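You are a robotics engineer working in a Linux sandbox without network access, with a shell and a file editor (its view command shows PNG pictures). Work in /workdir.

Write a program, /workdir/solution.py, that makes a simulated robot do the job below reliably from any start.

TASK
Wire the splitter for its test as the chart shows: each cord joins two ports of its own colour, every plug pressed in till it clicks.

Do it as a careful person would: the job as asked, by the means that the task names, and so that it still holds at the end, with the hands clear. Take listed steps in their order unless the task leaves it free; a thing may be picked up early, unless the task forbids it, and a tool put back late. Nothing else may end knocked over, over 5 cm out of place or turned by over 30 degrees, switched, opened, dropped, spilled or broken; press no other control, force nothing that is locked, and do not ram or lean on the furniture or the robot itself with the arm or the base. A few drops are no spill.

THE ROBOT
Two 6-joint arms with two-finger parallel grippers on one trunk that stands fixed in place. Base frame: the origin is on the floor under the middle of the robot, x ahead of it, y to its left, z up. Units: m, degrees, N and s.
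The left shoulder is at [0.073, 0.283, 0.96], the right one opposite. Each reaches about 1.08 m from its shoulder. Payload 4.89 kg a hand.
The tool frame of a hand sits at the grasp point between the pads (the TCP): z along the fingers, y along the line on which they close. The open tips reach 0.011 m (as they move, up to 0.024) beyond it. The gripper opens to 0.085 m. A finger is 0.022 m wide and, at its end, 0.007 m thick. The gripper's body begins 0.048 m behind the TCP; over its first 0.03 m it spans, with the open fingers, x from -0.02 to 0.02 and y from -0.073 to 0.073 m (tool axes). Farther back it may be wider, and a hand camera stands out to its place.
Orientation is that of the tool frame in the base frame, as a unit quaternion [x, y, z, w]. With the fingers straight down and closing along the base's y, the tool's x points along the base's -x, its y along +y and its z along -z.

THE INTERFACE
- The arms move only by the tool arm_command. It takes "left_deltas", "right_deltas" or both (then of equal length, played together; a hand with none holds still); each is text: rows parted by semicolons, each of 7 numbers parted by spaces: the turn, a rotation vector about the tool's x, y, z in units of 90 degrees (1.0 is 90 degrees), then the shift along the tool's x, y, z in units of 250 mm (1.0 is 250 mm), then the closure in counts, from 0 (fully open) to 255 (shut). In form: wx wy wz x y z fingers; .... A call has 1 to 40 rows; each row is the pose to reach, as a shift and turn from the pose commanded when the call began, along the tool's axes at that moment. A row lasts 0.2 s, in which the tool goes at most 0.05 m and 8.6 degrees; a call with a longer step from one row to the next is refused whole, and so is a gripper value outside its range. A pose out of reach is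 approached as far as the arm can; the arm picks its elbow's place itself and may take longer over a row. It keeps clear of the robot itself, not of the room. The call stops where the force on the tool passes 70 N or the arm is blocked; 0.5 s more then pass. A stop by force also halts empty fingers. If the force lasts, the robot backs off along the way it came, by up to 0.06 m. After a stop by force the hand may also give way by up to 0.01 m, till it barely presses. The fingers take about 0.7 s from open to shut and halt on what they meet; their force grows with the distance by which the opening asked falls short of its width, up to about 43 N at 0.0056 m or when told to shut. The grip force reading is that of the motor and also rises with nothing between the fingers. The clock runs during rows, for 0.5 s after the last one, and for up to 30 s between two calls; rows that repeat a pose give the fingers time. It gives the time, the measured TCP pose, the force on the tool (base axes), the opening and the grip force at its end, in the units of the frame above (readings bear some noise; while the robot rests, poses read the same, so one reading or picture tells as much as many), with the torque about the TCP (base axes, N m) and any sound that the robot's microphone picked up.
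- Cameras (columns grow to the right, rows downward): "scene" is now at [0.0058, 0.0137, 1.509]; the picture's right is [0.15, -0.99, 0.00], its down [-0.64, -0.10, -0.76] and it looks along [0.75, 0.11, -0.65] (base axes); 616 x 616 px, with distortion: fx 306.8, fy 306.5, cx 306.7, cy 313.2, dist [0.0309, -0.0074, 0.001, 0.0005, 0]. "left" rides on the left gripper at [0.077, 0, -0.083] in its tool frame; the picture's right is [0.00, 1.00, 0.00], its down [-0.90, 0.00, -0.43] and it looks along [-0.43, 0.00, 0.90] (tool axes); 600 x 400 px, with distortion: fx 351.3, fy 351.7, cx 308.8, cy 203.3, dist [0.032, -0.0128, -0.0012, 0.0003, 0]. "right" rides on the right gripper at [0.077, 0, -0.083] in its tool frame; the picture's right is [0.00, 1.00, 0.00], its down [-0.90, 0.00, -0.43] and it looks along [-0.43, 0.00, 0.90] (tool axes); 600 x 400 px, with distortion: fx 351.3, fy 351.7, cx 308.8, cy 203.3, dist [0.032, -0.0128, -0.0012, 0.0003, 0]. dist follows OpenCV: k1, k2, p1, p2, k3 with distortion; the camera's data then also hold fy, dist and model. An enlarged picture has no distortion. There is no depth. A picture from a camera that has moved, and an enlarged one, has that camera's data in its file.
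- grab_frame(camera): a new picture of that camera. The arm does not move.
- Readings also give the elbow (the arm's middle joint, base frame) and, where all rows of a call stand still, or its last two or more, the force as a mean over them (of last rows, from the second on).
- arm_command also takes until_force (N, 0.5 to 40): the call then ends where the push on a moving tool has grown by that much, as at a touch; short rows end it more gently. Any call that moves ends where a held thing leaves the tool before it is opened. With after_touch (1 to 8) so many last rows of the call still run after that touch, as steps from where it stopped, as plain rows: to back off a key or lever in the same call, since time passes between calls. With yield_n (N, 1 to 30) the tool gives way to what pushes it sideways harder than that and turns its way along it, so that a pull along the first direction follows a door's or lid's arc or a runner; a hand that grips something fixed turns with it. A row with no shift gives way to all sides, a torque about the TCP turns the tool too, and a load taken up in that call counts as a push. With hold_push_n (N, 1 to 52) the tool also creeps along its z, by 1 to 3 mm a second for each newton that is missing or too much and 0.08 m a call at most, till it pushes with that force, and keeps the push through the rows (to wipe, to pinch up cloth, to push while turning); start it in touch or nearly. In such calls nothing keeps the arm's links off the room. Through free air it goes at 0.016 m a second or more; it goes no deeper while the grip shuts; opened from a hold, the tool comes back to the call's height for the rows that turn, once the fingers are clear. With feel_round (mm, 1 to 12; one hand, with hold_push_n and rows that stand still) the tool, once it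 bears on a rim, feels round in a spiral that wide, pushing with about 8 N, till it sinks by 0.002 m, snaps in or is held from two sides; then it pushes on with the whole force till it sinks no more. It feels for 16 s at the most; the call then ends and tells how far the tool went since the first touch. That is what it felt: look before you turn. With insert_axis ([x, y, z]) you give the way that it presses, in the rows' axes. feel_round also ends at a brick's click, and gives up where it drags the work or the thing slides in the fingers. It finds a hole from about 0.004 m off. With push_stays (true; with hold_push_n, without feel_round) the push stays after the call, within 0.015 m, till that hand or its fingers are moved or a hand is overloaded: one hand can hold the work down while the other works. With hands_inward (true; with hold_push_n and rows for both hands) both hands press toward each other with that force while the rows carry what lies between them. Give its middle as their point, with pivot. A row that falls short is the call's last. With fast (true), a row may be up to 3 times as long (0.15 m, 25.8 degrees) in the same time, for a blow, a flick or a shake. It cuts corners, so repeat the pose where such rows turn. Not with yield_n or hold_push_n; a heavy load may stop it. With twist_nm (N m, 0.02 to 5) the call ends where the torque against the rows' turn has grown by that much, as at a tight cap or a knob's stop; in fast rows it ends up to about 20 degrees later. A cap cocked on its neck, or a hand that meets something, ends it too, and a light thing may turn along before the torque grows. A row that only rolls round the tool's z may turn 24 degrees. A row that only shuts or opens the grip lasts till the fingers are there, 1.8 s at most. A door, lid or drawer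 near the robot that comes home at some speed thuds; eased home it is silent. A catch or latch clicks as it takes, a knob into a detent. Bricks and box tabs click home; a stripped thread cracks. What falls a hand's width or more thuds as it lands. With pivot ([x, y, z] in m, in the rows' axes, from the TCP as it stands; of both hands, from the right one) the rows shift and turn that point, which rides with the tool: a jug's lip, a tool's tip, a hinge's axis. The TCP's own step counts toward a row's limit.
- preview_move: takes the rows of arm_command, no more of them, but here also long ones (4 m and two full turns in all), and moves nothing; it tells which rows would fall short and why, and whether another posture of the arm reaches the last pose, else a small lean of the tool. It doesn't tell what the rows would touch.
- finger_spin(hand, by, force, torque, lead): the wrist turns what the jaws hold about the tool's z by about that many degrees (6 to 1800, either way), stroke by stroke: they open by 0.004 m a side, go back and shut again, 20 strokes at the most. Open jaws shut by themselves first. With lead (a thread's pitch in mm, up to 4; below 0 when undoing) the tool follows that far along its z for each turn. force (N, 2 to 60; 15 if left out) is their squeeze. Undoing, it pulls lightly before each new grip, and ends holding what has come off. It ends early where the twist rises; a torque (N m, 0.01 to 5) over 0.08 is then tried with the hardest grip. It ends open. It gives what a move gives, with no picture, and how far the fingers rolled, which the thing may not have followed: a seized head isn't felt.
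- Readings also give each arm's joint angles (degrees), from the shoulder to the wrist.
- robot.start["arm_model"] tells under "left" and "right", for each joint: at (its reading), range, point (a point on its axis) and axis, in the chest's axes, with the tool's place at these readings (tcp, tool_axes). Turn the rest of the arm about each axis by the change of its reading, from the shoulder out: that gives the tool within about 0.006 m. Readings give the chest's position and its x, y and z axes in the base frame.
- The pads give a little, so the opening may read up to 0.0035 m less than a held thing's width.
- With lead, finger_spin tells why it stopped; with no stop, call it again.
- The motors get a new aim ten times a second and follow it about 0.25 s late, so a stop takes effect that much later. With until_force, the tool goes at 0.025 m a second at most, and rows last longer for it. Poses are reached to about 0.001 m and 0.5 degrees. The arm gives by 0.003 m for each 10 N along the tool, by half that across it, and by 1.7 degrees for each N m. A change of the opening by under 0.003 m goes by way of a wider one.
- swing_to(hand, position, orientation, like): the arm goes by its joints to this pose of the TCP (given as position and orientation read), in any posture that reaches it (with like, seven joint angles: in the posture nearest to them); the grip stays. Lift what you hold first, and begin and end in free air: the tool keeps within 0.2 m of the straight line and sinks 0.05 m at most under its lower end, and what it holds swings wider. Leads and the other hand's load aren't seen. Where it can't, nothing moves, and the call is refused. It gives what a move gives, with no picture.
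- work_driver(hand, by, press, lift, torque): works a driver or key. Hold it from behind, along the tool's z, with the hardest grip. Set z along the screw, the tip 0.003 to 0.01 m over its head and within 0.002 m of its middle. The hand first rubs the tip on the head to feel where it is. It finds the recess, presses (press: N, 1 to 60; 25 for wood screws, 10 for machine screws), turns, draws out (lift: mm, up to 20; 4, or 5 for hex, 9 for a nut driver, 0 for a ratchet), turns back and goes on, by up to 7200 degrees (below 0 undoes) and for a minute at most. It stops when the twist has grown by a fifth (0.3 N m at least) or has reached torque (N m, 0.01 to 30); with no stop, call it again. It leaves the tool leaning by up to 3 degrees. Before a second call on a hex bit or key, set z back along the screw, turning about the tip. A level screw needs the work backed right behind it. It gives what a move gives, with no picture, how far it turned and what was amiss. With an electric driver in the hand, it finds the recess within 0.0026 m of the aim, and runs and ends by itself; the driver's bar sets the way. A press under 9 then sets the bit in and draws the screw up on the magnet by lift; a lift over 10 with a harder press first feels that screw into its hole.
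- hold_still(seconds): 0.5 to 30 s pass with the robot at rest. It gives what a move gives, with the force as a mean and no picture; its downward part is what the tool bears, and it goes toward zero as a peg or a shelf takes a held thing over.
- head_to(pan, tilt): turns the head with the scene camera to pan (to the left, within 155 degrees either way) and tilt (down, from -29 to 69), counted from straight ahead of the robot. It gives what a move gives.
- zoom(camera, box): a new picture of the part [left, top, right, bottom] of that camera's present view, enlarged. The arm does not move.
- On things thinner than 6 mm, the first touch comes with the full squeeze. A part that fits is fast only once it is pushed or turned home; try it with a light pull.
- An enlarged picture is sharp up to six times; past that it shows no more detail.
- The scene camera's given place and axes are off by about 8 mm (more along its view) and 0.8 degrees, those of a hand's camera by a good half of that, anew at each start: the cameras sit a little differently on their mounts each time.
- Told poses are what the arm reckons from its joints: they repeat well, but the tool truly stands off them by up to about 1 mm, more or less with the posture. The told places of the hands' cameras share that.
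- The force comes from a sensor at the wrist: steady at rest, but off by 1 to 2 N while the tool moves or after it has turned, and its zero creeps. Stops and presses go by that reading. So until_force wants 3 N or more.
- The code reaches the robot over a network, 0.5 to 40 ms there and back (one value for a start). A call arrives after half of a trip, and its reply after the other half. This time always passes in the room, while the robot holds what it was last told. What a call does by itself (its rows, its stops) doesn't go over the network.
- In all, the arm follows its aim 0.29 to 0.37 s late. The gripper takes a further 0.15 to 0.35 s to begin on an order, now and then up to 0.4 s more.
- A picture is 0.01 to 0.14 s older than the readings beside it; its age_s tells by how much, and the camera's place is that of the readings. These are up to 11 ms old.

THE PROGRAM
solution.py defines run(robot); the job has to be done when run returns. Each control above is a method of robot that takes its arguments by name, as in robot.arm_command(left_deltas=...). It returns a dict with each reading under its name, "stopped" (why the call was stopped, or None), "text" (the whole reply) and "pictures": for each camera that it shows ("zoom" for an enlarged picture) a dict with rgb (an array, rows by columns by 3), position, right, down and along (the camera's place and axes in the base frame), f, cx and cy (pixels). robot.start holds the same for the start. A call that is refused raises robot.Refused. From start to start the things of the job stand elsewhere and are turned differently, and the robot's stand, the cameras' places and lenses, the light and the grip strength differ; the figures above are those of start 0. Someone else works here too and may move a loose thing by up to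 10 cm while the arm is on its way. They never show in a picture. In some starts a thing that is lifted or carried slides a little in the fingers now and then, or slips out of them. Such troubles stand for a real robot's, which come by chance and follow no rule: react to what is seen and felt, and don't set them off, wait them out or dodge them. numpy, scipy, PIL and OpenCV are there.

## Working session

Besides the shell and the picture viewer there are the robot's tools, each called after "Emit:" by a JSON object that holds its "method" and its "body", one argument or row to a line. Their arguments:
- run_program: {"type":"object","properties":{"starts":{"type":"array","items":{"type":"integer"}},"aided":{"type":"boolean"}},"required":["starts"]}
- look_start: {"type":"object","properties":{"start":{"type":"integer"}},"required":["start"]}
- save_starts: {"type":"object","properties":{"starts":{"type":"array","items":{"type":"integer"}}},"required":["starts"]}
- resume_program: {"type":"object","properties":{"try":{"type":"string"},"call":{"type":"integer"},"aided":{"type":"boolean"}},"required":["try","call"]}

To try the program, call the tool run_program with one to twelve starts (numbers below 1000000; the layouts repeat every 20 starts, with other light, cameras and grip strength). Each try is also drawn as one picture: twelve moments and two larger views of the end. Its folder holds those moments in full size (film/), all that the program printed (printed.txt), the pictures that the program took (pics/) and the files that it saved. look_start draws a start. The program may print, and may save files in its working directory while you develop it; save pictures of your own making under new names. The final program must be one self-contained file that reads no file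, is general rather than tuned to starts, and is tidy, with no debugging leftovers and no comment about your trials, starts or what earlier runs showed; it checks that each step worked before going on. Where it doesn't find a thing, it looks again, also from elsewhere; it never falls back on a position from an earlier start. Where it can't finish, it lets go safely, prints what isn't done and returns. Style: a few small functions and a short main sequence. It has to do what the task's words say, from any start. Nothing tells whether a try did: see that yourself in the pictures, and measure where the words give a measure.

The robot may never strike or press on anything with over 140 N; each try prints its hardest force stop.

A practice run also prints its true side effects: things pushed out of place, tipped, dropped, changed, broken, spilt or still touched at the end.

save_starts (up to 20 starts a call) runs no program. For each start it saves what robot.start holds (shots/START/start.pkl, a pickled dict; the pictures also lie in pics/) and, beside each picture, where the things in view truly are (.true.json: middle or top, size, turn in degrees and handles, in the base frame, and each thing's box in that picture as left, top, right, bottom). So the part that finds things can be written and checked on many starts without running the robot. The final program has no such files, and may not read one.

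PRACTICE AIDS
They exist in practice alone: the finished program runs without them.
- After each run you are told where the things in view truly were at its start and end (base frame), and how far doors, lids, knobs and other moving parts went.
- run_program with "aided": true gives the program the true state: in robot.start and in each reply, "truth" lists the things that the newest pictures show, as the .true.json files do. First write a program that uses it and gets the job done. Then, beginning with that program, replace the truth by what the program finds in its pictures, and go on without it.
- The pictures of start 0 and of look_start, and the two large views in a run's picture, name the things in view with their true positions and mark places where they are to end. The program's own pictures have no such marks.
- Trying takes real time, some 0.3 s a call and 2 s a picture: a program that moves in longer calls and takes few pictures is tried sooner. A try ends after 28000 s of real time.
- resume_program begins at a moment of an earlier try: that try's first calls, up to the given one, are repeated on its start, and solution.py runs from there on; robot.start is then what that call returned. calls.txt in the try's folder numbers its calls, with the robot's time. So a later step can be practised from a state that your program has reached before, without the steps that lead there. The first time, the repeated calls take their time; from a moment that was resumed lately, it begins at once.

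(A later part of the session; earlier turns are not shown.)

```bash
cd /workdir; ls; ls dev runs; cat dev/kin.py
```

```text
dev
pics
runs
shots
solution.py
start0
dev:
ba0.py
base.py
cal0.pkl
e1.py
e2.py
e3.py
e4.py
e5.py
e6.py
e7.py
kin.py
load.py
mont.py
rig.py
see.py
t_col.py
t_h.py
t_kin.py
t_port.py
tri.py

runs:
002_start0
003_start0
004_start0
005_start0
006_start0
007_start0
008_start15
008_start17
008_start18
008_start2
008_start4
008_start6
009_start0
import itertools
from collections import namedtuple

import cv2
import numpy as np
from scipy import ndimage
from scipy.optimize import least_squares
from scipy.spatial.transform import Rotation

UP = np.array([0.0, 0.0, 1.0])
SIDE = {"left": 1, "right": -1}
OTHER = {"left": "right", "right": "left"}
UPPER_ARM, FOREARM, WRIST_OFFSET, WRIST_LINK, HAND_LENGTH = 0.425, 0.392, 0.134, 0.100, 0.242
JOINT_LOW = np.array([-120, -60, 12, -60, 22, -170])
JOINT_HIGH = np.array([120, 105, 155, 250, 158, 170])
CAMERA_AT = np.array([0.077, 0.0, -0.083])
CAMERA_ALONG = np.array([-0.4305, 0.0, 0.9026])
TIP = 0.024


def unit(v):
    v = np.asarray(v, float)
    return v / np.linalg.norm(v)


def turn(axis, degrees):
    return Rotation.from_rotvec(unit(axis) * np.radians(degrees)).as_matrix()


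def heading(degrees):
    return np.array([np.cos(np.radians(degrees)), np.sin(np.radians(degrees)), 0.0])


def frame(p, z, x):
    """Pose at p with the given z axis and its x axis as near to x as can be."""
    z = unit(z)
    x = unit(x - z * (x @ z))
    pose = np.eye(4)
    pose[:3] = np.c_[x, np.cross(z, x), z, p]
    return pose


def shifted(pose, by):
    pose = pose.copy()
    pose[:3, 3] += by
    return pose


def apply(pose, points):
    return np.asarray(points) @ pose[:3, :3].T + pose[:3, 3]


def angle_between(a, b):
    return np.degrees(Rotation.from_matrix(a[:3, :3].T @ b[:3, :3]).magnitude())


def solve_arm(hand, pose):
    """Joint angles, the arm's corner points and the wrist axis for a tool pose; None out of reach."""
    side, x, z = SIDE[hand], pose[:3, 0], pose[:3, 2]
    base = np.array([0.06, 0.42 * side, 0.96])
    wrist = pose[:3, 3] - HAND_LENGTH * z
    d = wrist - base
    yaw = np.arctan2(d[1], d[0]) + side * np.arcsin(WRIST_OFFSET / np.hypot(d[0], d[1]))
    ahead, across = heading(np.degrees(yaw)), heading(np.degrees(yaw) + 90)
    link = unit(np.cross(z, across))
    knuckle = wrist - WRIST_LINK * link
    r, h = (knuckle - base) @ ahead, knuckle[2] - base[2]
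    bend = (r * r + h * h - UPPER_ARM ** 2 - FOREARM ** 2) / (2 * UPPER_ARM * FOREARM)
    if abs(bend) > 1:
        return None
    bend = np.arccos(bend)
    lift = np.arctan2(r, h) - np.arctan2(FOREARM * np.sin(bend), UPPER_ARM + FOREARM * np.cos(bend))
    joints = np.degrees([-side * yaw, lift, bend, lift + bend + np.arctan2(link[2], link @ ahead),
                         np.arccos(-side * z @ across), side * np.arctan2(np.cross(link, x) @ z, -link @ x)])
    elbow = base + UPPER_ARM * (np.sin(lift) * ahead + np.cos(lift) * UP)
    return joints, np.array([elbow, base + r * ahead + h * UP, knuckle, wrist]), link


def joint_margin(hand, pose):
    arm = solve_arm(hand, pose)
    return -99.0 if arm is None else min((arm[0] - JOINT_LOW).min(), (JOINT_HIGH - arm[0]).min())


def path(hand, start, goal, step=0.04, swing=7.0):
    """Poses along a straight line; the last joint never passes through its stop."""
    arms = solve_arm(hand, start), solve_arm(hand, goal)
    if arms[0] is None or arms[1] is None:
        return None
    rolls = arms[0][0][5], arms[1][0][5]
    z0, z1 = start[:3, 2], goal[:3, 2]
    count = int(max(1, np.ceil(np.linalg.norm(goal[:3, 3] - start[:3, 3]) / step),
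                    np.ceil(angle_between(start, goal) / swing)))
    while True:
        poses = [start]
        for t in np.arange(1, count) / count:
            pose = frame((1 - t) * start[:3, 3] + t * goal[:3, 3], (1 - t) * z0 + t * z1, np.array([0.3, 0.5, 0.1]))
            arm = solve_arm(hand, pose)
            if arm is None:
                return None
            roll = (1 - t) * rolls[0] + t * rolls[1]
            pose[:3, :3] = turn(pose[:3, 2], SIDE[hand] * (arm[0][5] - roll)) @ pose[:3, :3]
            poses.append(pose)
        poses.append(goal)
        worst = max(angle_between(a, b) for a, b in zip(poses, poses[1:]))
        if worst <= swing + 0.5:
            return poses[1:]
        if count > 150:
            return None
        count = int(np.ceil(count * worst / swing))


HAND_BALLS = np.array([[0, 0.03, -0.04, 0.022], [0, -0.03, -0.04, 0.022], [0, 0.035, -0.07, 0.026],
                       [0, -0.035, -0.07, 0.026], [0, 0, -0.07, 0.028], [0, 0, -0.11, 0.042], [0, 0, -0.15, 0.042],
                       [0, 0, -0.195, 0.045], [0, 0, -0.25, 0.06], [0.081, 0, -0.092, 0.026], [0.05, 0, -0.11, 0.02]])


def arm_balls(hand, pose):
    """Spheres (x, y, z, radius) that cover the hand behind its fingers, the wrist and the forearm."""
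    corners = solve_arm(hand, pose)[1]
    links = [np.linspace(corners[i], corners[i + 1], n) for i, n in enumerate((8, 3, 2))]
    links = np.vstack(links)
    return np.vstack([np.c_[apply(pose, HAND_BALLS[:, :3]), HAND_BALLS[:, 3]], np.c_[links, np.full(len(links), 0.062)]])


def gap(a, b):
    return (np.linalg.norm(a[:, None, :3] - b[None, :, :3], axis=2) - a[:, None, 3] - b[None, :, 3]).min()
```

```bash
cd /workdir; cat dev/rig.py; cat dev/see.py
```

```text
import pickle
class Rig:
    def __init__(self, robot):
        self.robot, self.state, self.grip = robot, robot.start, {"left": 0, "right": 0}
        self.n = 0
    def pose(self, hand):
        pose = np.eye(4)
        pose[:3, :3] = Rotation.from_quat(self.state[hand + "_orientation"]).as_matrix()
        pose[:3, 3] = self.state[hand + "_position"]
        return pose
    def play(self, hand, poses, **options):
        for first in range(0, len(poses), 40):
            back = np.linalg.inv(self.pose(hand))
            rows = []
            for pose in poses[first:first + 40]:
                d = back @ pose
                row = np.r_[Rotation.from_matrix(d[:3, :3]).as_rotvec(degrees=True) / 90, d[:3, 3] / 0.25]
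                rows.append(" ".join(f"{v:.5f}" for v in row) + f" {self.grip[hand]}")
            self.state = self.robot.arm_command(**{hand + "_deltas": "; ".join(rows)}, **options)
            r=self.state
            print(r['t'],hand,r['stopped'],r[hand+'_position'],'F',r[hand+'_force'],r[hand+'_opening'],r[hand+'_grasp_force'],[l for l in r['text'].split('\n') if not l.startswith(('left_','right_','chest','head','t:','left joints','right joints'))])
            if self.state["stopped"]:
                break
        return self.state
    def move(self, hand, *goals, step=0.04, **options):
        poses = [self.pose(hand)]
        for goal in goals:
            poses += path(hand, poses[-1], goal, step)
        return self.play(hand, poses[1:], **options)
    def fingers(self, hand, closure):
        self.grip[hand] = closure
        return self.play(hand, [self.pose(hand)])
    def save(self,name,pic):
        name=f'{self.n:03d}_{name}'; self.n+=1
        pickle.dump(({k:v for k,v in pic.items() if k!='rgb'},{k:v for k,v in self.state.items() if k!='pictures'}),open(name+'.pkl','wb'))
        cv2.imwrite(name+'.png',pic['rgb'][...,::-1])
    def shot(self,cam,name):
        p=self.robot.grab_frame(camera=cam)['pictures'][cam]; self.save(name,p); return p
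    def zoom(self,cam,box,name):
        p=self.robot.zoom(camera=cam,box=box)['pictures']['zoom']; self.save(name,p); return p

def hold_B(beta=30,s=0.017,x0=0.005):
    b=np.radians(beta)
    T=frame([0,0,0],[np.sin(b),0,-np.cos(b)],np.array([-1.,0,0]))
    return shifted(T,np.array([0,0,s])-T[:3,:3]@[x0,0,TIP])
FLIP=np.diag([-1.,-1,1,1])
def backed(pose,d): return shifted(pose,-d*pose[:3,2])
def plan_handover(giver,holdA,A0,Bgoal,spot,top=1):
    taker=OTHER[giver]; out=[]
    for tilt,az in [(0,0)]+list(itertools.product((20,40,60),range(0,360,20))):
        axis=np.cos(np.radians(tilt))*UP+np.sin(np.radians(tilt))*heading(az)
        for roll in range(0,360,15):
            plug=frame(spot,axis,heading(roll)); A=plug@holdA
            ma=min(joint_margin(giver,A),joint_margin(giver,backed(A,0.06)))
            if ma<5: continue
            for flip in (np.eye(4),FLIP):
                B=plug@flip@hold_B()
                mb=min(joint_margin(taker,B),joint_margin(taker,backed(B,0.06)))
                if mb<5: continue
                a,b=arm_balls(giver,A),arm_balls(taker,B)
                g=gap(a,b); low=min((a[:,2]-a[:,3]).min(),(b[:,2]-b[:,3]).min())-0.74
                if g<0.01 or low<0.05: continue
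                fall=-(plug@flip)[2,0]; side=abs(plug[2,1])
                ja=np.abs(solve_arm(giver,A)[0]-solve_arm(giver,A0)[0]).sum(); jb=np.abs(solve_arm(taker,B)[0]-solve_arm(taker,Bgoal)[0]).sum()
                cost=(ja+jb)/300-min(fall,0.5)*2+side-min(ma,mb,20)/20
                out.append((cost,tilt,az,roll,ma,mb,g,low,fall,side,ja,jb,A,B))
    out.sort(key=lambda o:o[0])
    for o in out[:top]: print(np.round(o[:12],2),'zA',o[12][:3,2].round(2),'xA',o[12][:3,0].round(2),'zB',o[13][:3,2].round(2),'xB',o[13][:3,0].round(2))
    return out[0][12:] if out else None
TABLE_Z, MOUTH_Z = 0.740, 0.802
MOUTH = np.array([0.0087, 0.0104])
NARROW, WIDE = 0.0084, 0.0100
Port = namedtuple("Port", "box colour x y")
BOX_SIZE = {"splitter": (0.11, 0.17), "meter": (0.11, 0.166), "source": (0.11, 0.12)}
PORTS = {"IN A": Port("splitter", "yellow", 0.024, 0.064), "IN B": Port("splitter", "yellow", -0.024, 0.064),
         "OUT 1": Port("splitter", "blue", 0.024, -0.014), "OUT 2": Port("splitter", "orange", 0.024, -0.060),
         "OUT 3": Port("splitter", "green", -0.024, -0.014), "OUT 4": Port("splitter", "brown", -0.024, -0.060),
         "CH 1": Port("meter", "blue", 0.024, 0.056), "CH 2": Port("meter", "orange", 0.024, 0.010),
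         "CH 3": Port("meter", "green", -0.024, 0.056), "CH 4": Port("meter", "brown", -0.024, 0.010),
         "1310": Port("source", "yellow", 0.024, -0.026), "1550": Port("source", "yellow", -0.024, -0.026)}
HUES = {"yellow": (46, 14), "green": (130, 40), "blue": (226, 35), "orange": (19, 15), "brown": (21, 15)}


class View:
    """A picture, white-balanced, with its camera's pose corrected by the camera's mounting error."""

    def __init__(self, picture, mount=np.eye(4), grey=np.full(3, 100.0)):
        self.told = frame(picture["position"], picture["along"], np.asarray(picture["right"]))
        self.pose = self.told @ mount
        self.eye = self.pose[:3, 3]
        self.focal = np.array([picture["f"], picture.get("fy", picture["f"])])
        self.centre = np.array([picture["cx"], picture["cy"]])
        self.dist = picture.get("dist", np.zeros(5))
        self.rgb = (picture["rgb"] / grey).astype(np.float32)
        self.tints = {}

    def pixels(self, points):
        local = (np.asarray(points) - self.eye) @ self.pose[:3, :3]
        xy = np.clip(local[..., :2] / np.maximum(local[..., 2:], 1e-3), -1.5, 1.5)
        x, y = xy[..., :1], xy[..., 1:]
        k1, k2, p1, p2, k3 = self.dist
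        r2 = x * x + y * y
        xy = xy * (1 + r2 * (k1 + r2 * (k2 + r2 * k3))) + 2 * xy * (p1 * y + p2 * x) + r2 * np.array([p2, p1])
        return xy * self.focal + self.centre

    def sample(self, image, points, outside=0.0):
        uv = self.pixels(points)
        flat = uv.reshape(-1, 2).T[::-1]
        if image.ndim == 3:
            return np.stack([self.sample(image[..., c], points, outside) for c in range(3)], -1)
        return ndimage.map_coordinates(image, flat, order=1, cval=outside).reshape(uv.shape[:-1])

    def shows(self, points, border=0):
        uv = self.pixels(points)
        return ((uv >= border) & (uv < np.array(self.rgb.shape[1::-1]) - border)).all(-1)

    def tint(self, colour=None):
        """How much (0 to 1) each pixel has this colour, or any colour."""
        if colour not in self.tints:
            hue, saturation, value = cv2.split(cv2.cvtColor(cv2.GaussianBlur(self.rgb, (0, 0), 0.7), cv2.COLOR_RGB2HSV))
            tint = np.clip((saturation * value / (value + 0.15) - 0.17) / 0.33, 0, 1)
            if colour:
                middle, width = HUES[colour]
                tint *= np.clip((width - np.abs((hue - middle + 180) % 360 - 180)) / 4 + 0.5, 0, 1)
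            self.tints[colour] = tint
        return self.tints[colour]


def grid(pose, x_range, y_range, step):
    x, y = np.meshgrid(np.arange(x_range[0], x_range[1] + step / 2, step),
                       np.arange(y_range[0], y_range[1] + step / 2, step), indexing="ij")
    return apply(pose, np.stack([x, y, 0 * x], -1))


def level(x, y, z, yaw=0.0):
    return frame([x, y, z], UP, heading(yaw))


def table_grey(picture):
    view = View(picture, grey=np.ones(3))
    points = grid(level(0, 0, TABLE_Z), (0.62, 0.82), (-0.5, 0.5), 0.005)
    return np.median(view.sample(view.rgb, points[view.shows(points, 2)]), 0)


def box_mean(image, size, step):
    return cv2.blur(image, tuple(int(round(s / step / 2)) * 2 + 1 for s in size[::-1]))


def mouth_contrast(value, step):
    """How much darker a mouth-sized patch is than its rim."""
    inner, outer = MOUTH - 0.0015, MOUTH + 0.002
    inside = box_mean(value, inner, step)
    rim = (box_mean(value, outer, step) * outer.prod() - inside * inner.prod()) / (outer.prod() - inner.prod())
    return 1 - (inside + 0.1) / (rim + 0.1)


def port_maps(views, points, step):
    """For each colour, how much each point looks like a dark mouth in that colour on a white panel."""
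    maps = {colour: np.zeros(points.shape[:2]) for colour in HUES}
    for view in views:
        rgb = view.sample(view.rgb, points)
        white = box_mean((rgb.min(2) > 1.3).astype(np.float32), (0.04, 0.04), step)
        mouths = np.clip(mouth_contrast(rgb.max(2), step) / 0.5, 0, 1) * np.clip(white / 0.3, 0, 1)
        for colour in HUES:
            tint = box_mean(view.sample(view.tint(colour), points), (0.018, 0.018), step)
            maps[colour] = np.maximum(maps[colour], mouths * np.clip(tint / 0.4, 0, 1))
    return {c: ndimage.gaussian_filter(ndimage.maximum_filter(m, 7), 2) for c, m in maps.items()}


def spot_boxes(views):
    """Rough poses of the boxes whose pattern of open ports shows in the pictures."""
    step = 0.001
    points = grid(level(0, 0, MOUTH_Z), (0.70, 1.08), (-0.62, 0.62), step)
    maps = port_maps(views, points, step)
    boxes = {}
    for box in BOX_SIZE:
        own = [port for port in PORTS.values() if port.box == box]
        best = 0.45
        for yaw in range(-36, 37, 2):
            offsets = apply(level(0, 0, 0, yaw), [[p.x, p.y, 0] for p in own])[:, :2] / step
            scores = np.array([np.roll(maps[p.colour], -np.round(o).astype(int), (0, 1))[::2, ::2]
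                               for p, o in zip(own, offsets)])
            scores = (scores.mean(0) + scores.min(0)) / 2
            if scores.max() > best:
                best = scores.max()
                boxes[box] = level(*points[::2, ::2].reshape(-1, 3)[scores.argmax()], yaw)
        if box not in boxes:
            break
        for colour in maps:
            maps[colour][beside_box(box, boxes[box], points) < 0] = 0
    return boxes


def beside_box(box, pose, points):
    """Distance of points from a box's outline, seen from above; negative inside."""
    over = np.abs(apply(np.linalg.inv(pose), points)[..., :2]) - np.array(BOX_SIZE[box]) / 2
    return np.linalg.norm(np.maximum(over, 0), axis=-1) + np.minimum(over.max(-1), 0)


def port_pose(boxes, name):
    port = PORTS[name]
    return boxes[port.box] @ level(port.x, port.y, 0)


def find_mouth(view, port, reach=0.006):
    """The middle of a port's mouth near the expected pose, on that pose's level; None if it isn't clear."""
    step, half = 0.0002, reach + 0.008
    points = grid(port, (-half, half), (-half, half), step)
    value = view.sample(view.rgb.max(2), points)
    contrast = mouth_contrast(value, step)
    edge = int(0.008 / step)
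    i, j = np.add(np.unravel_index(contrast[edge:-edge, edge:-edge].argmax(), contrast[edge:-edge, edge:-edge].shape), edge)
    if contrast[i, j] < 0.12 or not view.shows(points[i - 35:i + 36:70, j - 35:j + 36:70]).all():
        return None
    middle = []
    for axis, profile in enumerate((np.median(value[i - 38:i + 39, j - 15:j + 16], 1),
                                    np.median(value[i - 12:i + 13, j - 38:j + 39], 0))):
        sides = []
        for outward in (profile[38::-1], profile[38:]):
            rim = int(MOUTH[axis] / 2 / step)
            dark, top = np.median(outward[:rim - 5]), rim - 5 + outward[rim - 5:rim + 7].argmax()
            bar = dark + 0.4 * (outward[top] - dark)
            k = top - np.argmax(outward[top::-1] < bar)
            sides.append(step * (k + (bar - outward[k]) / max(outward[k + 1] - outward[k], 1e-6)))
        if abs(sum(sides) - MOUTH[axis]) > 0.0012:
            return None
        middle.append((sides[1] - sides[0]) / 2)
    return points[i, j] + port[:3, :2] @ middle


def small_motion(six):
    pose = np.eye(4)
    pose[:3, :3] = Rotation.from_rotvec(six[3:]).as_matrix()
    pose[:3, 3] = six[:3]
    return pose


def adjust(views, boxes, reach):
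    """Fits both cameras' mounts and the boxes' poses to the mouths seen in (hand, view) pairs."""
    sightings = [(hand, view, name, find_mouth(view, port_pose(boxes, name), reach))
                 for hand, view in views for name in PORTS if view.shows(port_pose(boxes, name)[:3, 3])]
    sightings = [s for s in sightings if s[3] is not None]
    told = np.array([view.told for _, view, _, _ in sightings])
    seen = np.array([apply(np.linalg.inv(view.pose), point) for _, view, _, point in sightings])
    spread = np.r_[np.tile([0.004] * 3 + [0.008] * 3, 2), np.tile([0.02, 0.02, 0.1], len(boxes)), 0.001]

    def unpack(v):
        mounts = {hand: small_motion(v[6 * k:6 * k + 6]) for k, hand in enumerate(SIDE)}
        moves = v[12:-1].reshape(-1, 3)
        return mounts, {box: boxes[box] @ small_motion([x, y, v[-1], 0, 0, yaw]) for box, (x, y, yaw) in zip(boxes, moves)}

    def errors(v):
        mounts, moved = unpack(v)
        places = {name: port_pose(moved, name)[:, 3] for name in PORTS}
        cameras = told @ np.array([mounts[s[0]] for s in sightings])
        local = np.einsum("nij,nj->ni", np.linalg.inv(cameras), [places[s[2]] for s in sightings])
        return np.r_[(local[:, :2] - seen[:, :2] * local[:, 2:3] / seen[:, 2:]).ravel() / 0.0003, v / spread]

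    fit = least_squares(errors, 0 * spread, x_scale=spread, loss="cauchy", f_scale=reach / 0.0015)
    good = np.hypot(*fit.fun[:2 * len(sightings)].reshape(-1, 2).T) < 3
    print('adjust', len(good), good.sum(), np.median(np.abs(fit.fun[:2 * len(sightings)])) * 0.3, np.round(fit.x[:12] * 1e3, 1), fit.x[-1])  # DEBUG
    return *unpack(fit.x), [(s[0], PORTS[s[2]].box) for s, ok in zip(sightings, good) if ok]


def block(wide, narrow, front, rear):
    return np.array(list(itertools.product((-narrow / 2, narrow / 2), (-wide / 2, wide / 2), (front, rear))))


def cone(*rings):
    return np.array([radius * heading(a) + s * UP for s, radius in rings for a in range(0, 360, 30)])


PLUG_PARTS = [block(0.0090, 0.0074, 0, 0.009), block(WIDE, NARROW, 0.009, 0.027), cone((0.027, 0.0031), (0.045, 0.0019))]
CORD_STUB = cone((0.043, 0.003), (0.06, 0.003))


def likeness(view, colour, noses, axes):
    """How well (up to 1) plugs with these nose points and rearward axes match the picture."""
    rays = noses - view.eye
    rays /= np.linalg.norm(rays, axis=-1, keepdims=True)
    across = np.cross(axes, rays)
    sine = np.maximum(np.linalg.norm(across, axis=-1, keepdims=True), 0.3)
    across, overhang = across / sine, 4.5 * np.sqrt(1 - np.minimum(sine, 1) ** 2) / sine

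    def tint(along, aside, lead=0):
        points = [noses + (axes * (s + lead) + across * t) / 1000 for s in along for t in aside]
        return view.sample(view.tint(colour), np.array(points)).mean(0)

    nose, body, boot = tint((2, 6), (-2.5, 2.5)), tint((10, 15, 20, 25), (-3, 3)), tint((31, 36, 41, 46), (0,))
    ahead = tint((-2.5, -5), (-2.5, 2.5), -overhang[..., :1])
    flanks = tint((3, 13, 23), (-9, 9)) + tint((33, 38, 43), (-5, 5), overhang[..., :1])
    return (nose + body) * 0.4 + boot * 0.2 - 0.3 * ahead - 0.35 * flanks


def brightness(view, colour, plug):
    """Red of a plug's body over the grey around it: it tells orange from brown."""
    patch = grid(level(*apply(plug, [0, 0, 0.015])), (-0.025, 0.025), (-0.025, 0.025), 0.002)
    grey = view.sample(view.rgb, patch)[view.shows(patch) & (view.sample(view.tint(), patch) < 0.1)]
    body = grid(frame(plug[:3, 3], UP, plug[:3, 2]), (0.003, 0.025), (-0.002, 0.002), 0.001) + 0.004 * UP
    return np.percentile(view.sample(view.rgb[..., 0], body), 70) / np.percentile(grey[:, 0], 65)


def spot_plugs(view, colour, points, yaw_step=6):
    """(likeness, pose) of the plugs of this colour that lie level with their middle near the points."""
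    offsets = np.array([[0, 0, 0]] + [0.0025 * heading(a) for a in range(0, 360, 60)])
    points = points[view.sample(view.tint(colour), points) > 0.6]
    points = points[view.sample(view.tint(colour), points + offsets[:, None]).mean(0) > 0.7]
    if not len(points):
        return []
    axes = np.array([heading(a) for a in range(0, 360, yaw_step)])
    noses = points[:, None] - 0.014 * axes
    scores = likeness(view, colour, noses, np.broadcast_to(axes, noses.shape))
    found = []
    while scores.max() > 0.5:
        i, j = np.unravel_index(scores.argmax(), scores.shape)
        plug = frame(noses[i, j], axes[j], np.cross(UP, axes[j]))
        if colour not in ("orange", "brown") or (brightness(view, colour, plug) > 1.75) == (colour == "orange"):
            found.append((scores[i, j], plug))
        local = apply(np.linalg.inv(plug), points)
        scores[(np.abs(local[:, 0]) < 0.007) & (np.abs(local[:, 2] - 0.018) < 0.024)] = 0
    return found


def outline(view, plug, covers):
    """Points of the plug's silhouette (in the plug's frame) with their outward normals in the picture."""
    solids = [apply(plug, part) for part in PLUG_PARTS + [CORD_STUB]] + covers
    flat = [view.pixels(solid).astype(np.float32) for solid in solids]
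    hulls = [cv2.convexHull(f, returnPoints=False)[:, 0] for f in flat]
    points, normals = [], []
    for k, part in enumerate(PLUG_PARTS):
        for a, b in zip(hulls[k], np.roll(hulls[k], -1)):
            count = int(np.linalg.norm(part[a] - part[b]) / 0.0012)
            normal = unit((flat[k][b] - flat[k][a])[::-1] * [1, -1] + 1e-9)
            for t in (np.arange(count) + 0.5) / max(count, 1):
                at = tuple(map(float, flat[k][a] + t * (flat[k][b] - flat[k][a])))
                if all(cv2.pointPolygonTest(f[h], at, True) < -2 for n, (f, h) in enumerate(zip(flat, hulls)) if n != k):
                    points.append(part[a] + t * (part[b] - part[a]))
                    normals.append(normal)
    return np.reshape(points, (-1, 3)), np.reshape(normals, (-1, 2))


def edges(view, colour, plug, covers, reach):
    """Silhouette points, their normals, the colour edges found near them (pixels) and metres per pixel."""
    points, normals = outline(view, plug, covers)
    scale = np.linalg.norm(plug[:3, 3] - view.eye) / view.focal[0]
    shifts = np.linspace(-reach, reach, 41)
    spots = view.pixels(apply(plug, points))[:, None] + normals[:, None] * shifts[:, None] / scale
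    half = normals[:, None] * max(0.0004 / scale, 1.5)
    inside, outside = (ndimage.map_coordinates(view.tint(colour), np.moveaxis(spots + d, -1, 0)[::-1], order=1, mode="nearest")
                       for d in (-half, half))
    drop = np.maximum(inside - outside, 0)
    best = (drop * np.exp(-0.5 * (shifts / reach) ** 2)).argmax(1)
    weight = drop ** 2 * (np.abs(shifts - shifts[best, None]) < 2.5 * np.linalg.norm(half[:1]) * scale) + 1e-9
    found = (spots * weight[..., None]).sum(1) / weight.sum(1)[:, None]
    clear = drop.max(1, initial=0) > 0.35
    return points[clear], normals[clear], found[clear], scale, len(points)


def fit_plug(views, colour, guess, spread, covers=(), doubts=None):
    """Pose of a plug from its silhouettes, and the share of the silhouette that agrees.

    spread: how far off the guess may be (m along, degrees about its axes); doubts: how far off each view may be (m).
    """
    middle = level(0, 0, 0.016)
    doubts = doubts or [0.0003] * len(views)
    spread = np.r_[spread[:3], np.radians(spread[3:]), np.repeat(doubts, 3)]
    v = 0 * spread

    def placed(v, k=None):
        pose = guess @ middle @ small_motion(v[:6]) @ np.linalg.inv(middle)
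        return pose if k is None else shifted(pose, v[6 + 3 * k:9 + 3 * k])

    def misses(v):
        return np.concatenate([((view.pixels(apply(placed(v, k), points)) - found) * normals).sum(1) * scale
                               for k, (view, (points, normals, found, scale, _)) in enumerate(zip(views, seen))])

    for reach in (0.004, 0.003, 0.002, 0.0012, 0.0008):
        seen = [edges(view, colour, placed(v, k), list(covers), reach) for k, view in enumerate(views)]
        for _ in range(3):
            miss = misses(v)
            slopes = np.array([misses(v + d) - miss for d in np.diag(spread * 0.01)]).T * 100
            weights = 1 / (0.0005 ** 2 * (1 + (miss / (0.3 * reach)) ** 2) ** 2)
            normal = (slopes.T * weights) @ slopes + np.eye(len(v))
            v = v - spread * np.linalg.solve(normal, (slopes.T * weights) @ miss + v / spread)
    return placed(v), (np.abs(misses(v)) < 0.0005).sum() / max(sum(s[4] for s in seen), 20)
```

```bash
cd /workdir; cat dev/e4.py; cat dev/e7.py; cat dev/load.py dev/mont.py dev/t_port.py
```

```text
def park(hand): return frame([0.55,0.38*SIDE[hand],1.0],-UP,heading(180))
def do(g,A,centre,n,port,yaw=0,wide=False):
    B=OTHER[A]; n=unit(n)
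    tip=np.array(centre)+0.0225*n
    plug=frame(tip,-n,UP if wide else np.cross(UP,n))
    A0=frame([tip[0],tip[1],0.765],-UP,n)
    g.grip[A]=190
    g.move(A,shifted(A0,0.1*UP),shifted(A0,0.012*UP))
    g.move(A,shifted(A0,-0.005*UP),until_force=4)
    g.move(A,shifted(g.pose(A),0.0015*UP))
    g.fingers(A,255)
    holdA=np.linalg.inv(plug)@g.pose(A)
    g.move(A,shifted(A0,0.1*UP))
    g.zoom(A,[210,170,410,370],'inA')
    P=frame(port,UP,heading(yaw)); Bgoal=shifted(P@hold_B(),0.05*UP)
    HA,HB=plan_handover(A,holdA,A0,Bgoal,[0.72,0.04,0.89])
    g.move(A,HA)
    g.grip[B]=170
    g.move(B,backed(HB,0.12),backed(HB,0.06))
    g.shot(B,'pre'); g.zoom('scene',[220,230,400,350],'pre_s')
    g.move(B,HB,step=0.015)
    g.zoom(B,[210,170,410,370],'at')
    g.fingers(B,255)
    g.fingers(A,170)
    g.move(A,backed(HA,0.06))
    g.zoom(B,[210,170,410,370],'inB'); g.shot(A,'inB_A')
    g.move(A,park(A))
    g.move(B,Bgoal)
    g.move(B,shifted(P@hold_B(),0.004*UP),step=0.015)
    g.zoom(B,[210,150,410,350],'over'); g.zoom('scene',[220,230,400,350],'over_s')
    ax=g.pose(B)[:3,:3].T@-UP
    r=g.play(B,[g.pose(B)]*3,hold_push_n=20,feel_round=4,insert_axis=list(ax)); print(r['text'])
    g.zoom(B,[210,150,410,350],'in')
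    g.fingers(B,190)
    g.move(B,backed(g.pose(B),0.08))
    g.shot(B,'done')
    g.move(B,park(B))
    g.zoom('scene',[220,230,400,350],'done_s')
def run(robot):
    g=Rig(robot)
    g.move('right',park('right'))
    do(g,'left',[0.683,-0.033,0.745],[0.05,1,0],[0.9171,0.075,0.802])
def look_pose(target,dist,yaw,pitch):
    along=np.sin(np.radians(pitch))*heading(yaw)-np.cos(np.radians(pitch))*UP
    z=turn(heading(yaw+90),-(pitch-25.5))@-UP
    T=frame([0,0,0],z,-heading(yaw))
    return shifted(T,np.array(target)-dist*along-T[:3,:3]@CAMERA_AT)
def run(robot):
    g=Rig(robot)
    g.move('left',frame([0.55,0.38,1.0],-UP,heading(180)))
    for h in SIDE:
      g.move(OTHER[h],frame([0.55,-0.38*SIDE[h],1.0],-UP,heading(180)))
      for k,(yaw,pitch) in enumerate([(0,25),(-45,30),(45,30),(-20,52),(25,50),(-80,35),(80,35)]):
        T=look_pose([0.89,0.06+0.11*SIDE[h],0.8],0.22,yaw,pitch); print(h,k,joint_margin(h,T))
        if joint_margin(h,T)>0:
            g.move(h,T); g.shot(h,f'cal_{h}')
    g.move('right',frame([0.55,-0.38,1.0],-UP,heading(180)))
    g.grip['left']=205
    g.move('left',frame([0.75,0.15,0.9],-UP,heading(230)))
    g.move('right',look_pose([0.75,0.15,0.97],0.3,50,90))
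    g.shot('right','hand')
    g.move('left',frame([0.75,0.15,0.9],-UP,heading(140)))
    g.shot('right','hand')
import pickle,glob,sys,time
np.set_printoptions(precision=4,suppress=True,linewidth=200)
def load(f):
    p,st=pickle.load(open(f[:-3]+'pkl','rb'))[:2]
    if 'rgb' not in p: p['rgb']=cv2.imread(f[:-3]+'png')[...,::-1]
    return p,st
import sys,cv2,numpy as np,glob,os
d=sys.argv[1]; cols=int(sys.argv[2]); W=int(sys.argv[3]); names=sys.argv[4:]
if not os.path.isdir(d): d=sorted(glob.glob('/workdir/runs/*'))[-1] if d=='last' else glob.glob(f'/workdir/runs/{d}*')[0]
fs=[]
for n in names: fs+=sorted(glob.glob(f'{d}/{n}.png')+glob.glob(f'{d}/{n}.jpg'))
H=W*2//3; ims=[]
for f in fs:
    im=cv2.imread(f); s=min(W/im.shape[1],H/im.shape[0]); im=cv2.resize(im,None,fx=s,fy=s,interpolation=cv2.INTER_AREA)
    c=np.zeros((H,W,3),np.uint8); c[:im.shape[0],:im.shape[1]]=im[:H,:W]
    cv2.putText(c,os.path.basename(f)[:-4],(3,14),0,.5,(255,255,0),1); ims.append(c)
while len(ims)%cols: ims.append(np.zeros((H,W,3),np.uint8))
cv2.imwrite('/tmp/m.png',np.vstack([np.hstack(ims[i:i+cols]) for i in range(0,len(ims),cols)]))
for m in 'kin see load'.split(): exec(open(f'dev/{m}.py').read())
import json
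def yaw(T): return np.degrees(np.arctan2(T[1,0],T[0,0]))
for d in sorted(glob.glob('runs/008*')):
    V=[]; S=[]
    for h in SIDE:
        p=load(glob.glob(f'{d}/*survey_{h}.png')[0])[0]; grey=table_grey(p); S.append(View(p,grey=grey))
        V.append(View(load(glob.glob(f'{d}/*scan_{h}.png')[0])[0],grey=grey))
    t=time.time(); B=spot_boxes(V)
    print(d[-7:],{b:(T[:2,3].round(3).tolist(),round(yaw(T))) for b,T in B.items()},round(time.time()-t,1))
    for v in S:
        t=time.time(); P=grid(level(0,0,0.745),(0.55,0.9),(-.55,.55),0.0015).reshape(-1,3)
        P=P[np.min([beside_box(b,T,P) for b,T in B.items()],0)>0.003]
        print('   ',' '.join(f'{c[:2]}:{s:.2f}@{apply(T,[0,0,.0225])[0]*1e3:.0f},{apply(T,[0,0,.0225])[1]*1e3:.0f}'+(f'({brightness(v,c,T):.1f})' if c in ('orange','brown') else '') for c in HUES for s,T in spot_plugs(v,c,P)),round(time.time()-t,1))
d='runs/009_start0'; V=[]
for f in sorted(glob.glob(d+'/*cal*.png')):
    p=load(f)[0]; V.append((f.split('_')[-1][:-4],p))
boxes=spot_boxes([View(V[k][1],grey=np.array([80,83,88.])) for k in (0,7)])
mounts={h:np.eye(4) for h in SIDE}
for reach in (0.012,0.004,0.002):
    t=time.time(); mounts,boxes,ok=adjust([(h,View(p,mounts[h])) for h,p in V],boxes,reach); print(time.time()-t)
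print({b:(T[:3,3].round(4).tolist(),round(yaw(T),1)) for b,T in boxes.items()})
pickle.dump((mounts,boxes),open('dev/cal0.pkl','wb'))
```

View /workdir/start0/pics/000_scene.png

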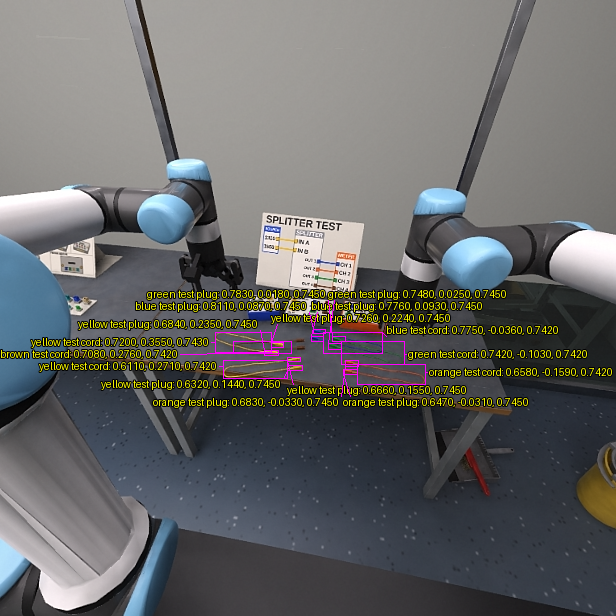

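```bash
cd /workdir; ls runs/005_start0 runs/003_start0 runs/008_start2; python3 dev/mont.py 005 3 520 '*inA' '*pre' '*_at' '*inB' '*inB_A' '*over' '*_in' '*done' '*done_s'
```

```text
runs/003_start0:
c150.pkl
c150.png
c180.pkl
c180.png
c200.pkl
c200.png
c225.pkl
c225.png
calls.txt
closed.pkl
closed.png
film
film.png
pics
printed.txt
solution.py
v0.pkl
v0.png
v1.pkl
v1.png
v2.pkl
v2.png
v3.pkl
v3.png
v4.pkl
v4.png
v5.pkl
v5.png
v6.pkl
v6.png
v7.pkl
v7.png
v8.pkl
v8.png
z0.pkl
z0.png
z1.pkl
z1.png
z2.pkl
z2.png
z3.pkl
z3.png
z4.pkl
z4.png
z5.pkl
z5.png
z6.pkl
z6.png
z7.pkl
z7.png
z8.pkl
z8.png

runs/005_start0:
000_inA.pkl
000_inA.png
001_pre.pkl
001_pre.png
002_pre_s.pkl
002_pre_s.png
003_at.pkl
003_at.png
004_inB.pkl
004_inB.png
005_inB_A.pkl
005_inB_A.png
006_over.pkl
006_over.png
007_over_s.pkl
007_over_s.png
008_in.pkl
008_in.png
009_done.pkl
009_done.png
010_done_s.pkl
010_done_s.png
calls.txt
film
film.png
pics
printed.txt
solution.py

runs/008_start2:
000_survey_left.pkl
000_survey_left.png
001_survey_right.pkl
001_survey_right.png
002_scan_left.pkl
002_scan_left.png
003_scan_right.pkl
003_scan_right.png
calls.txt
film
film.png
pics
printed.txt
solution.py
```

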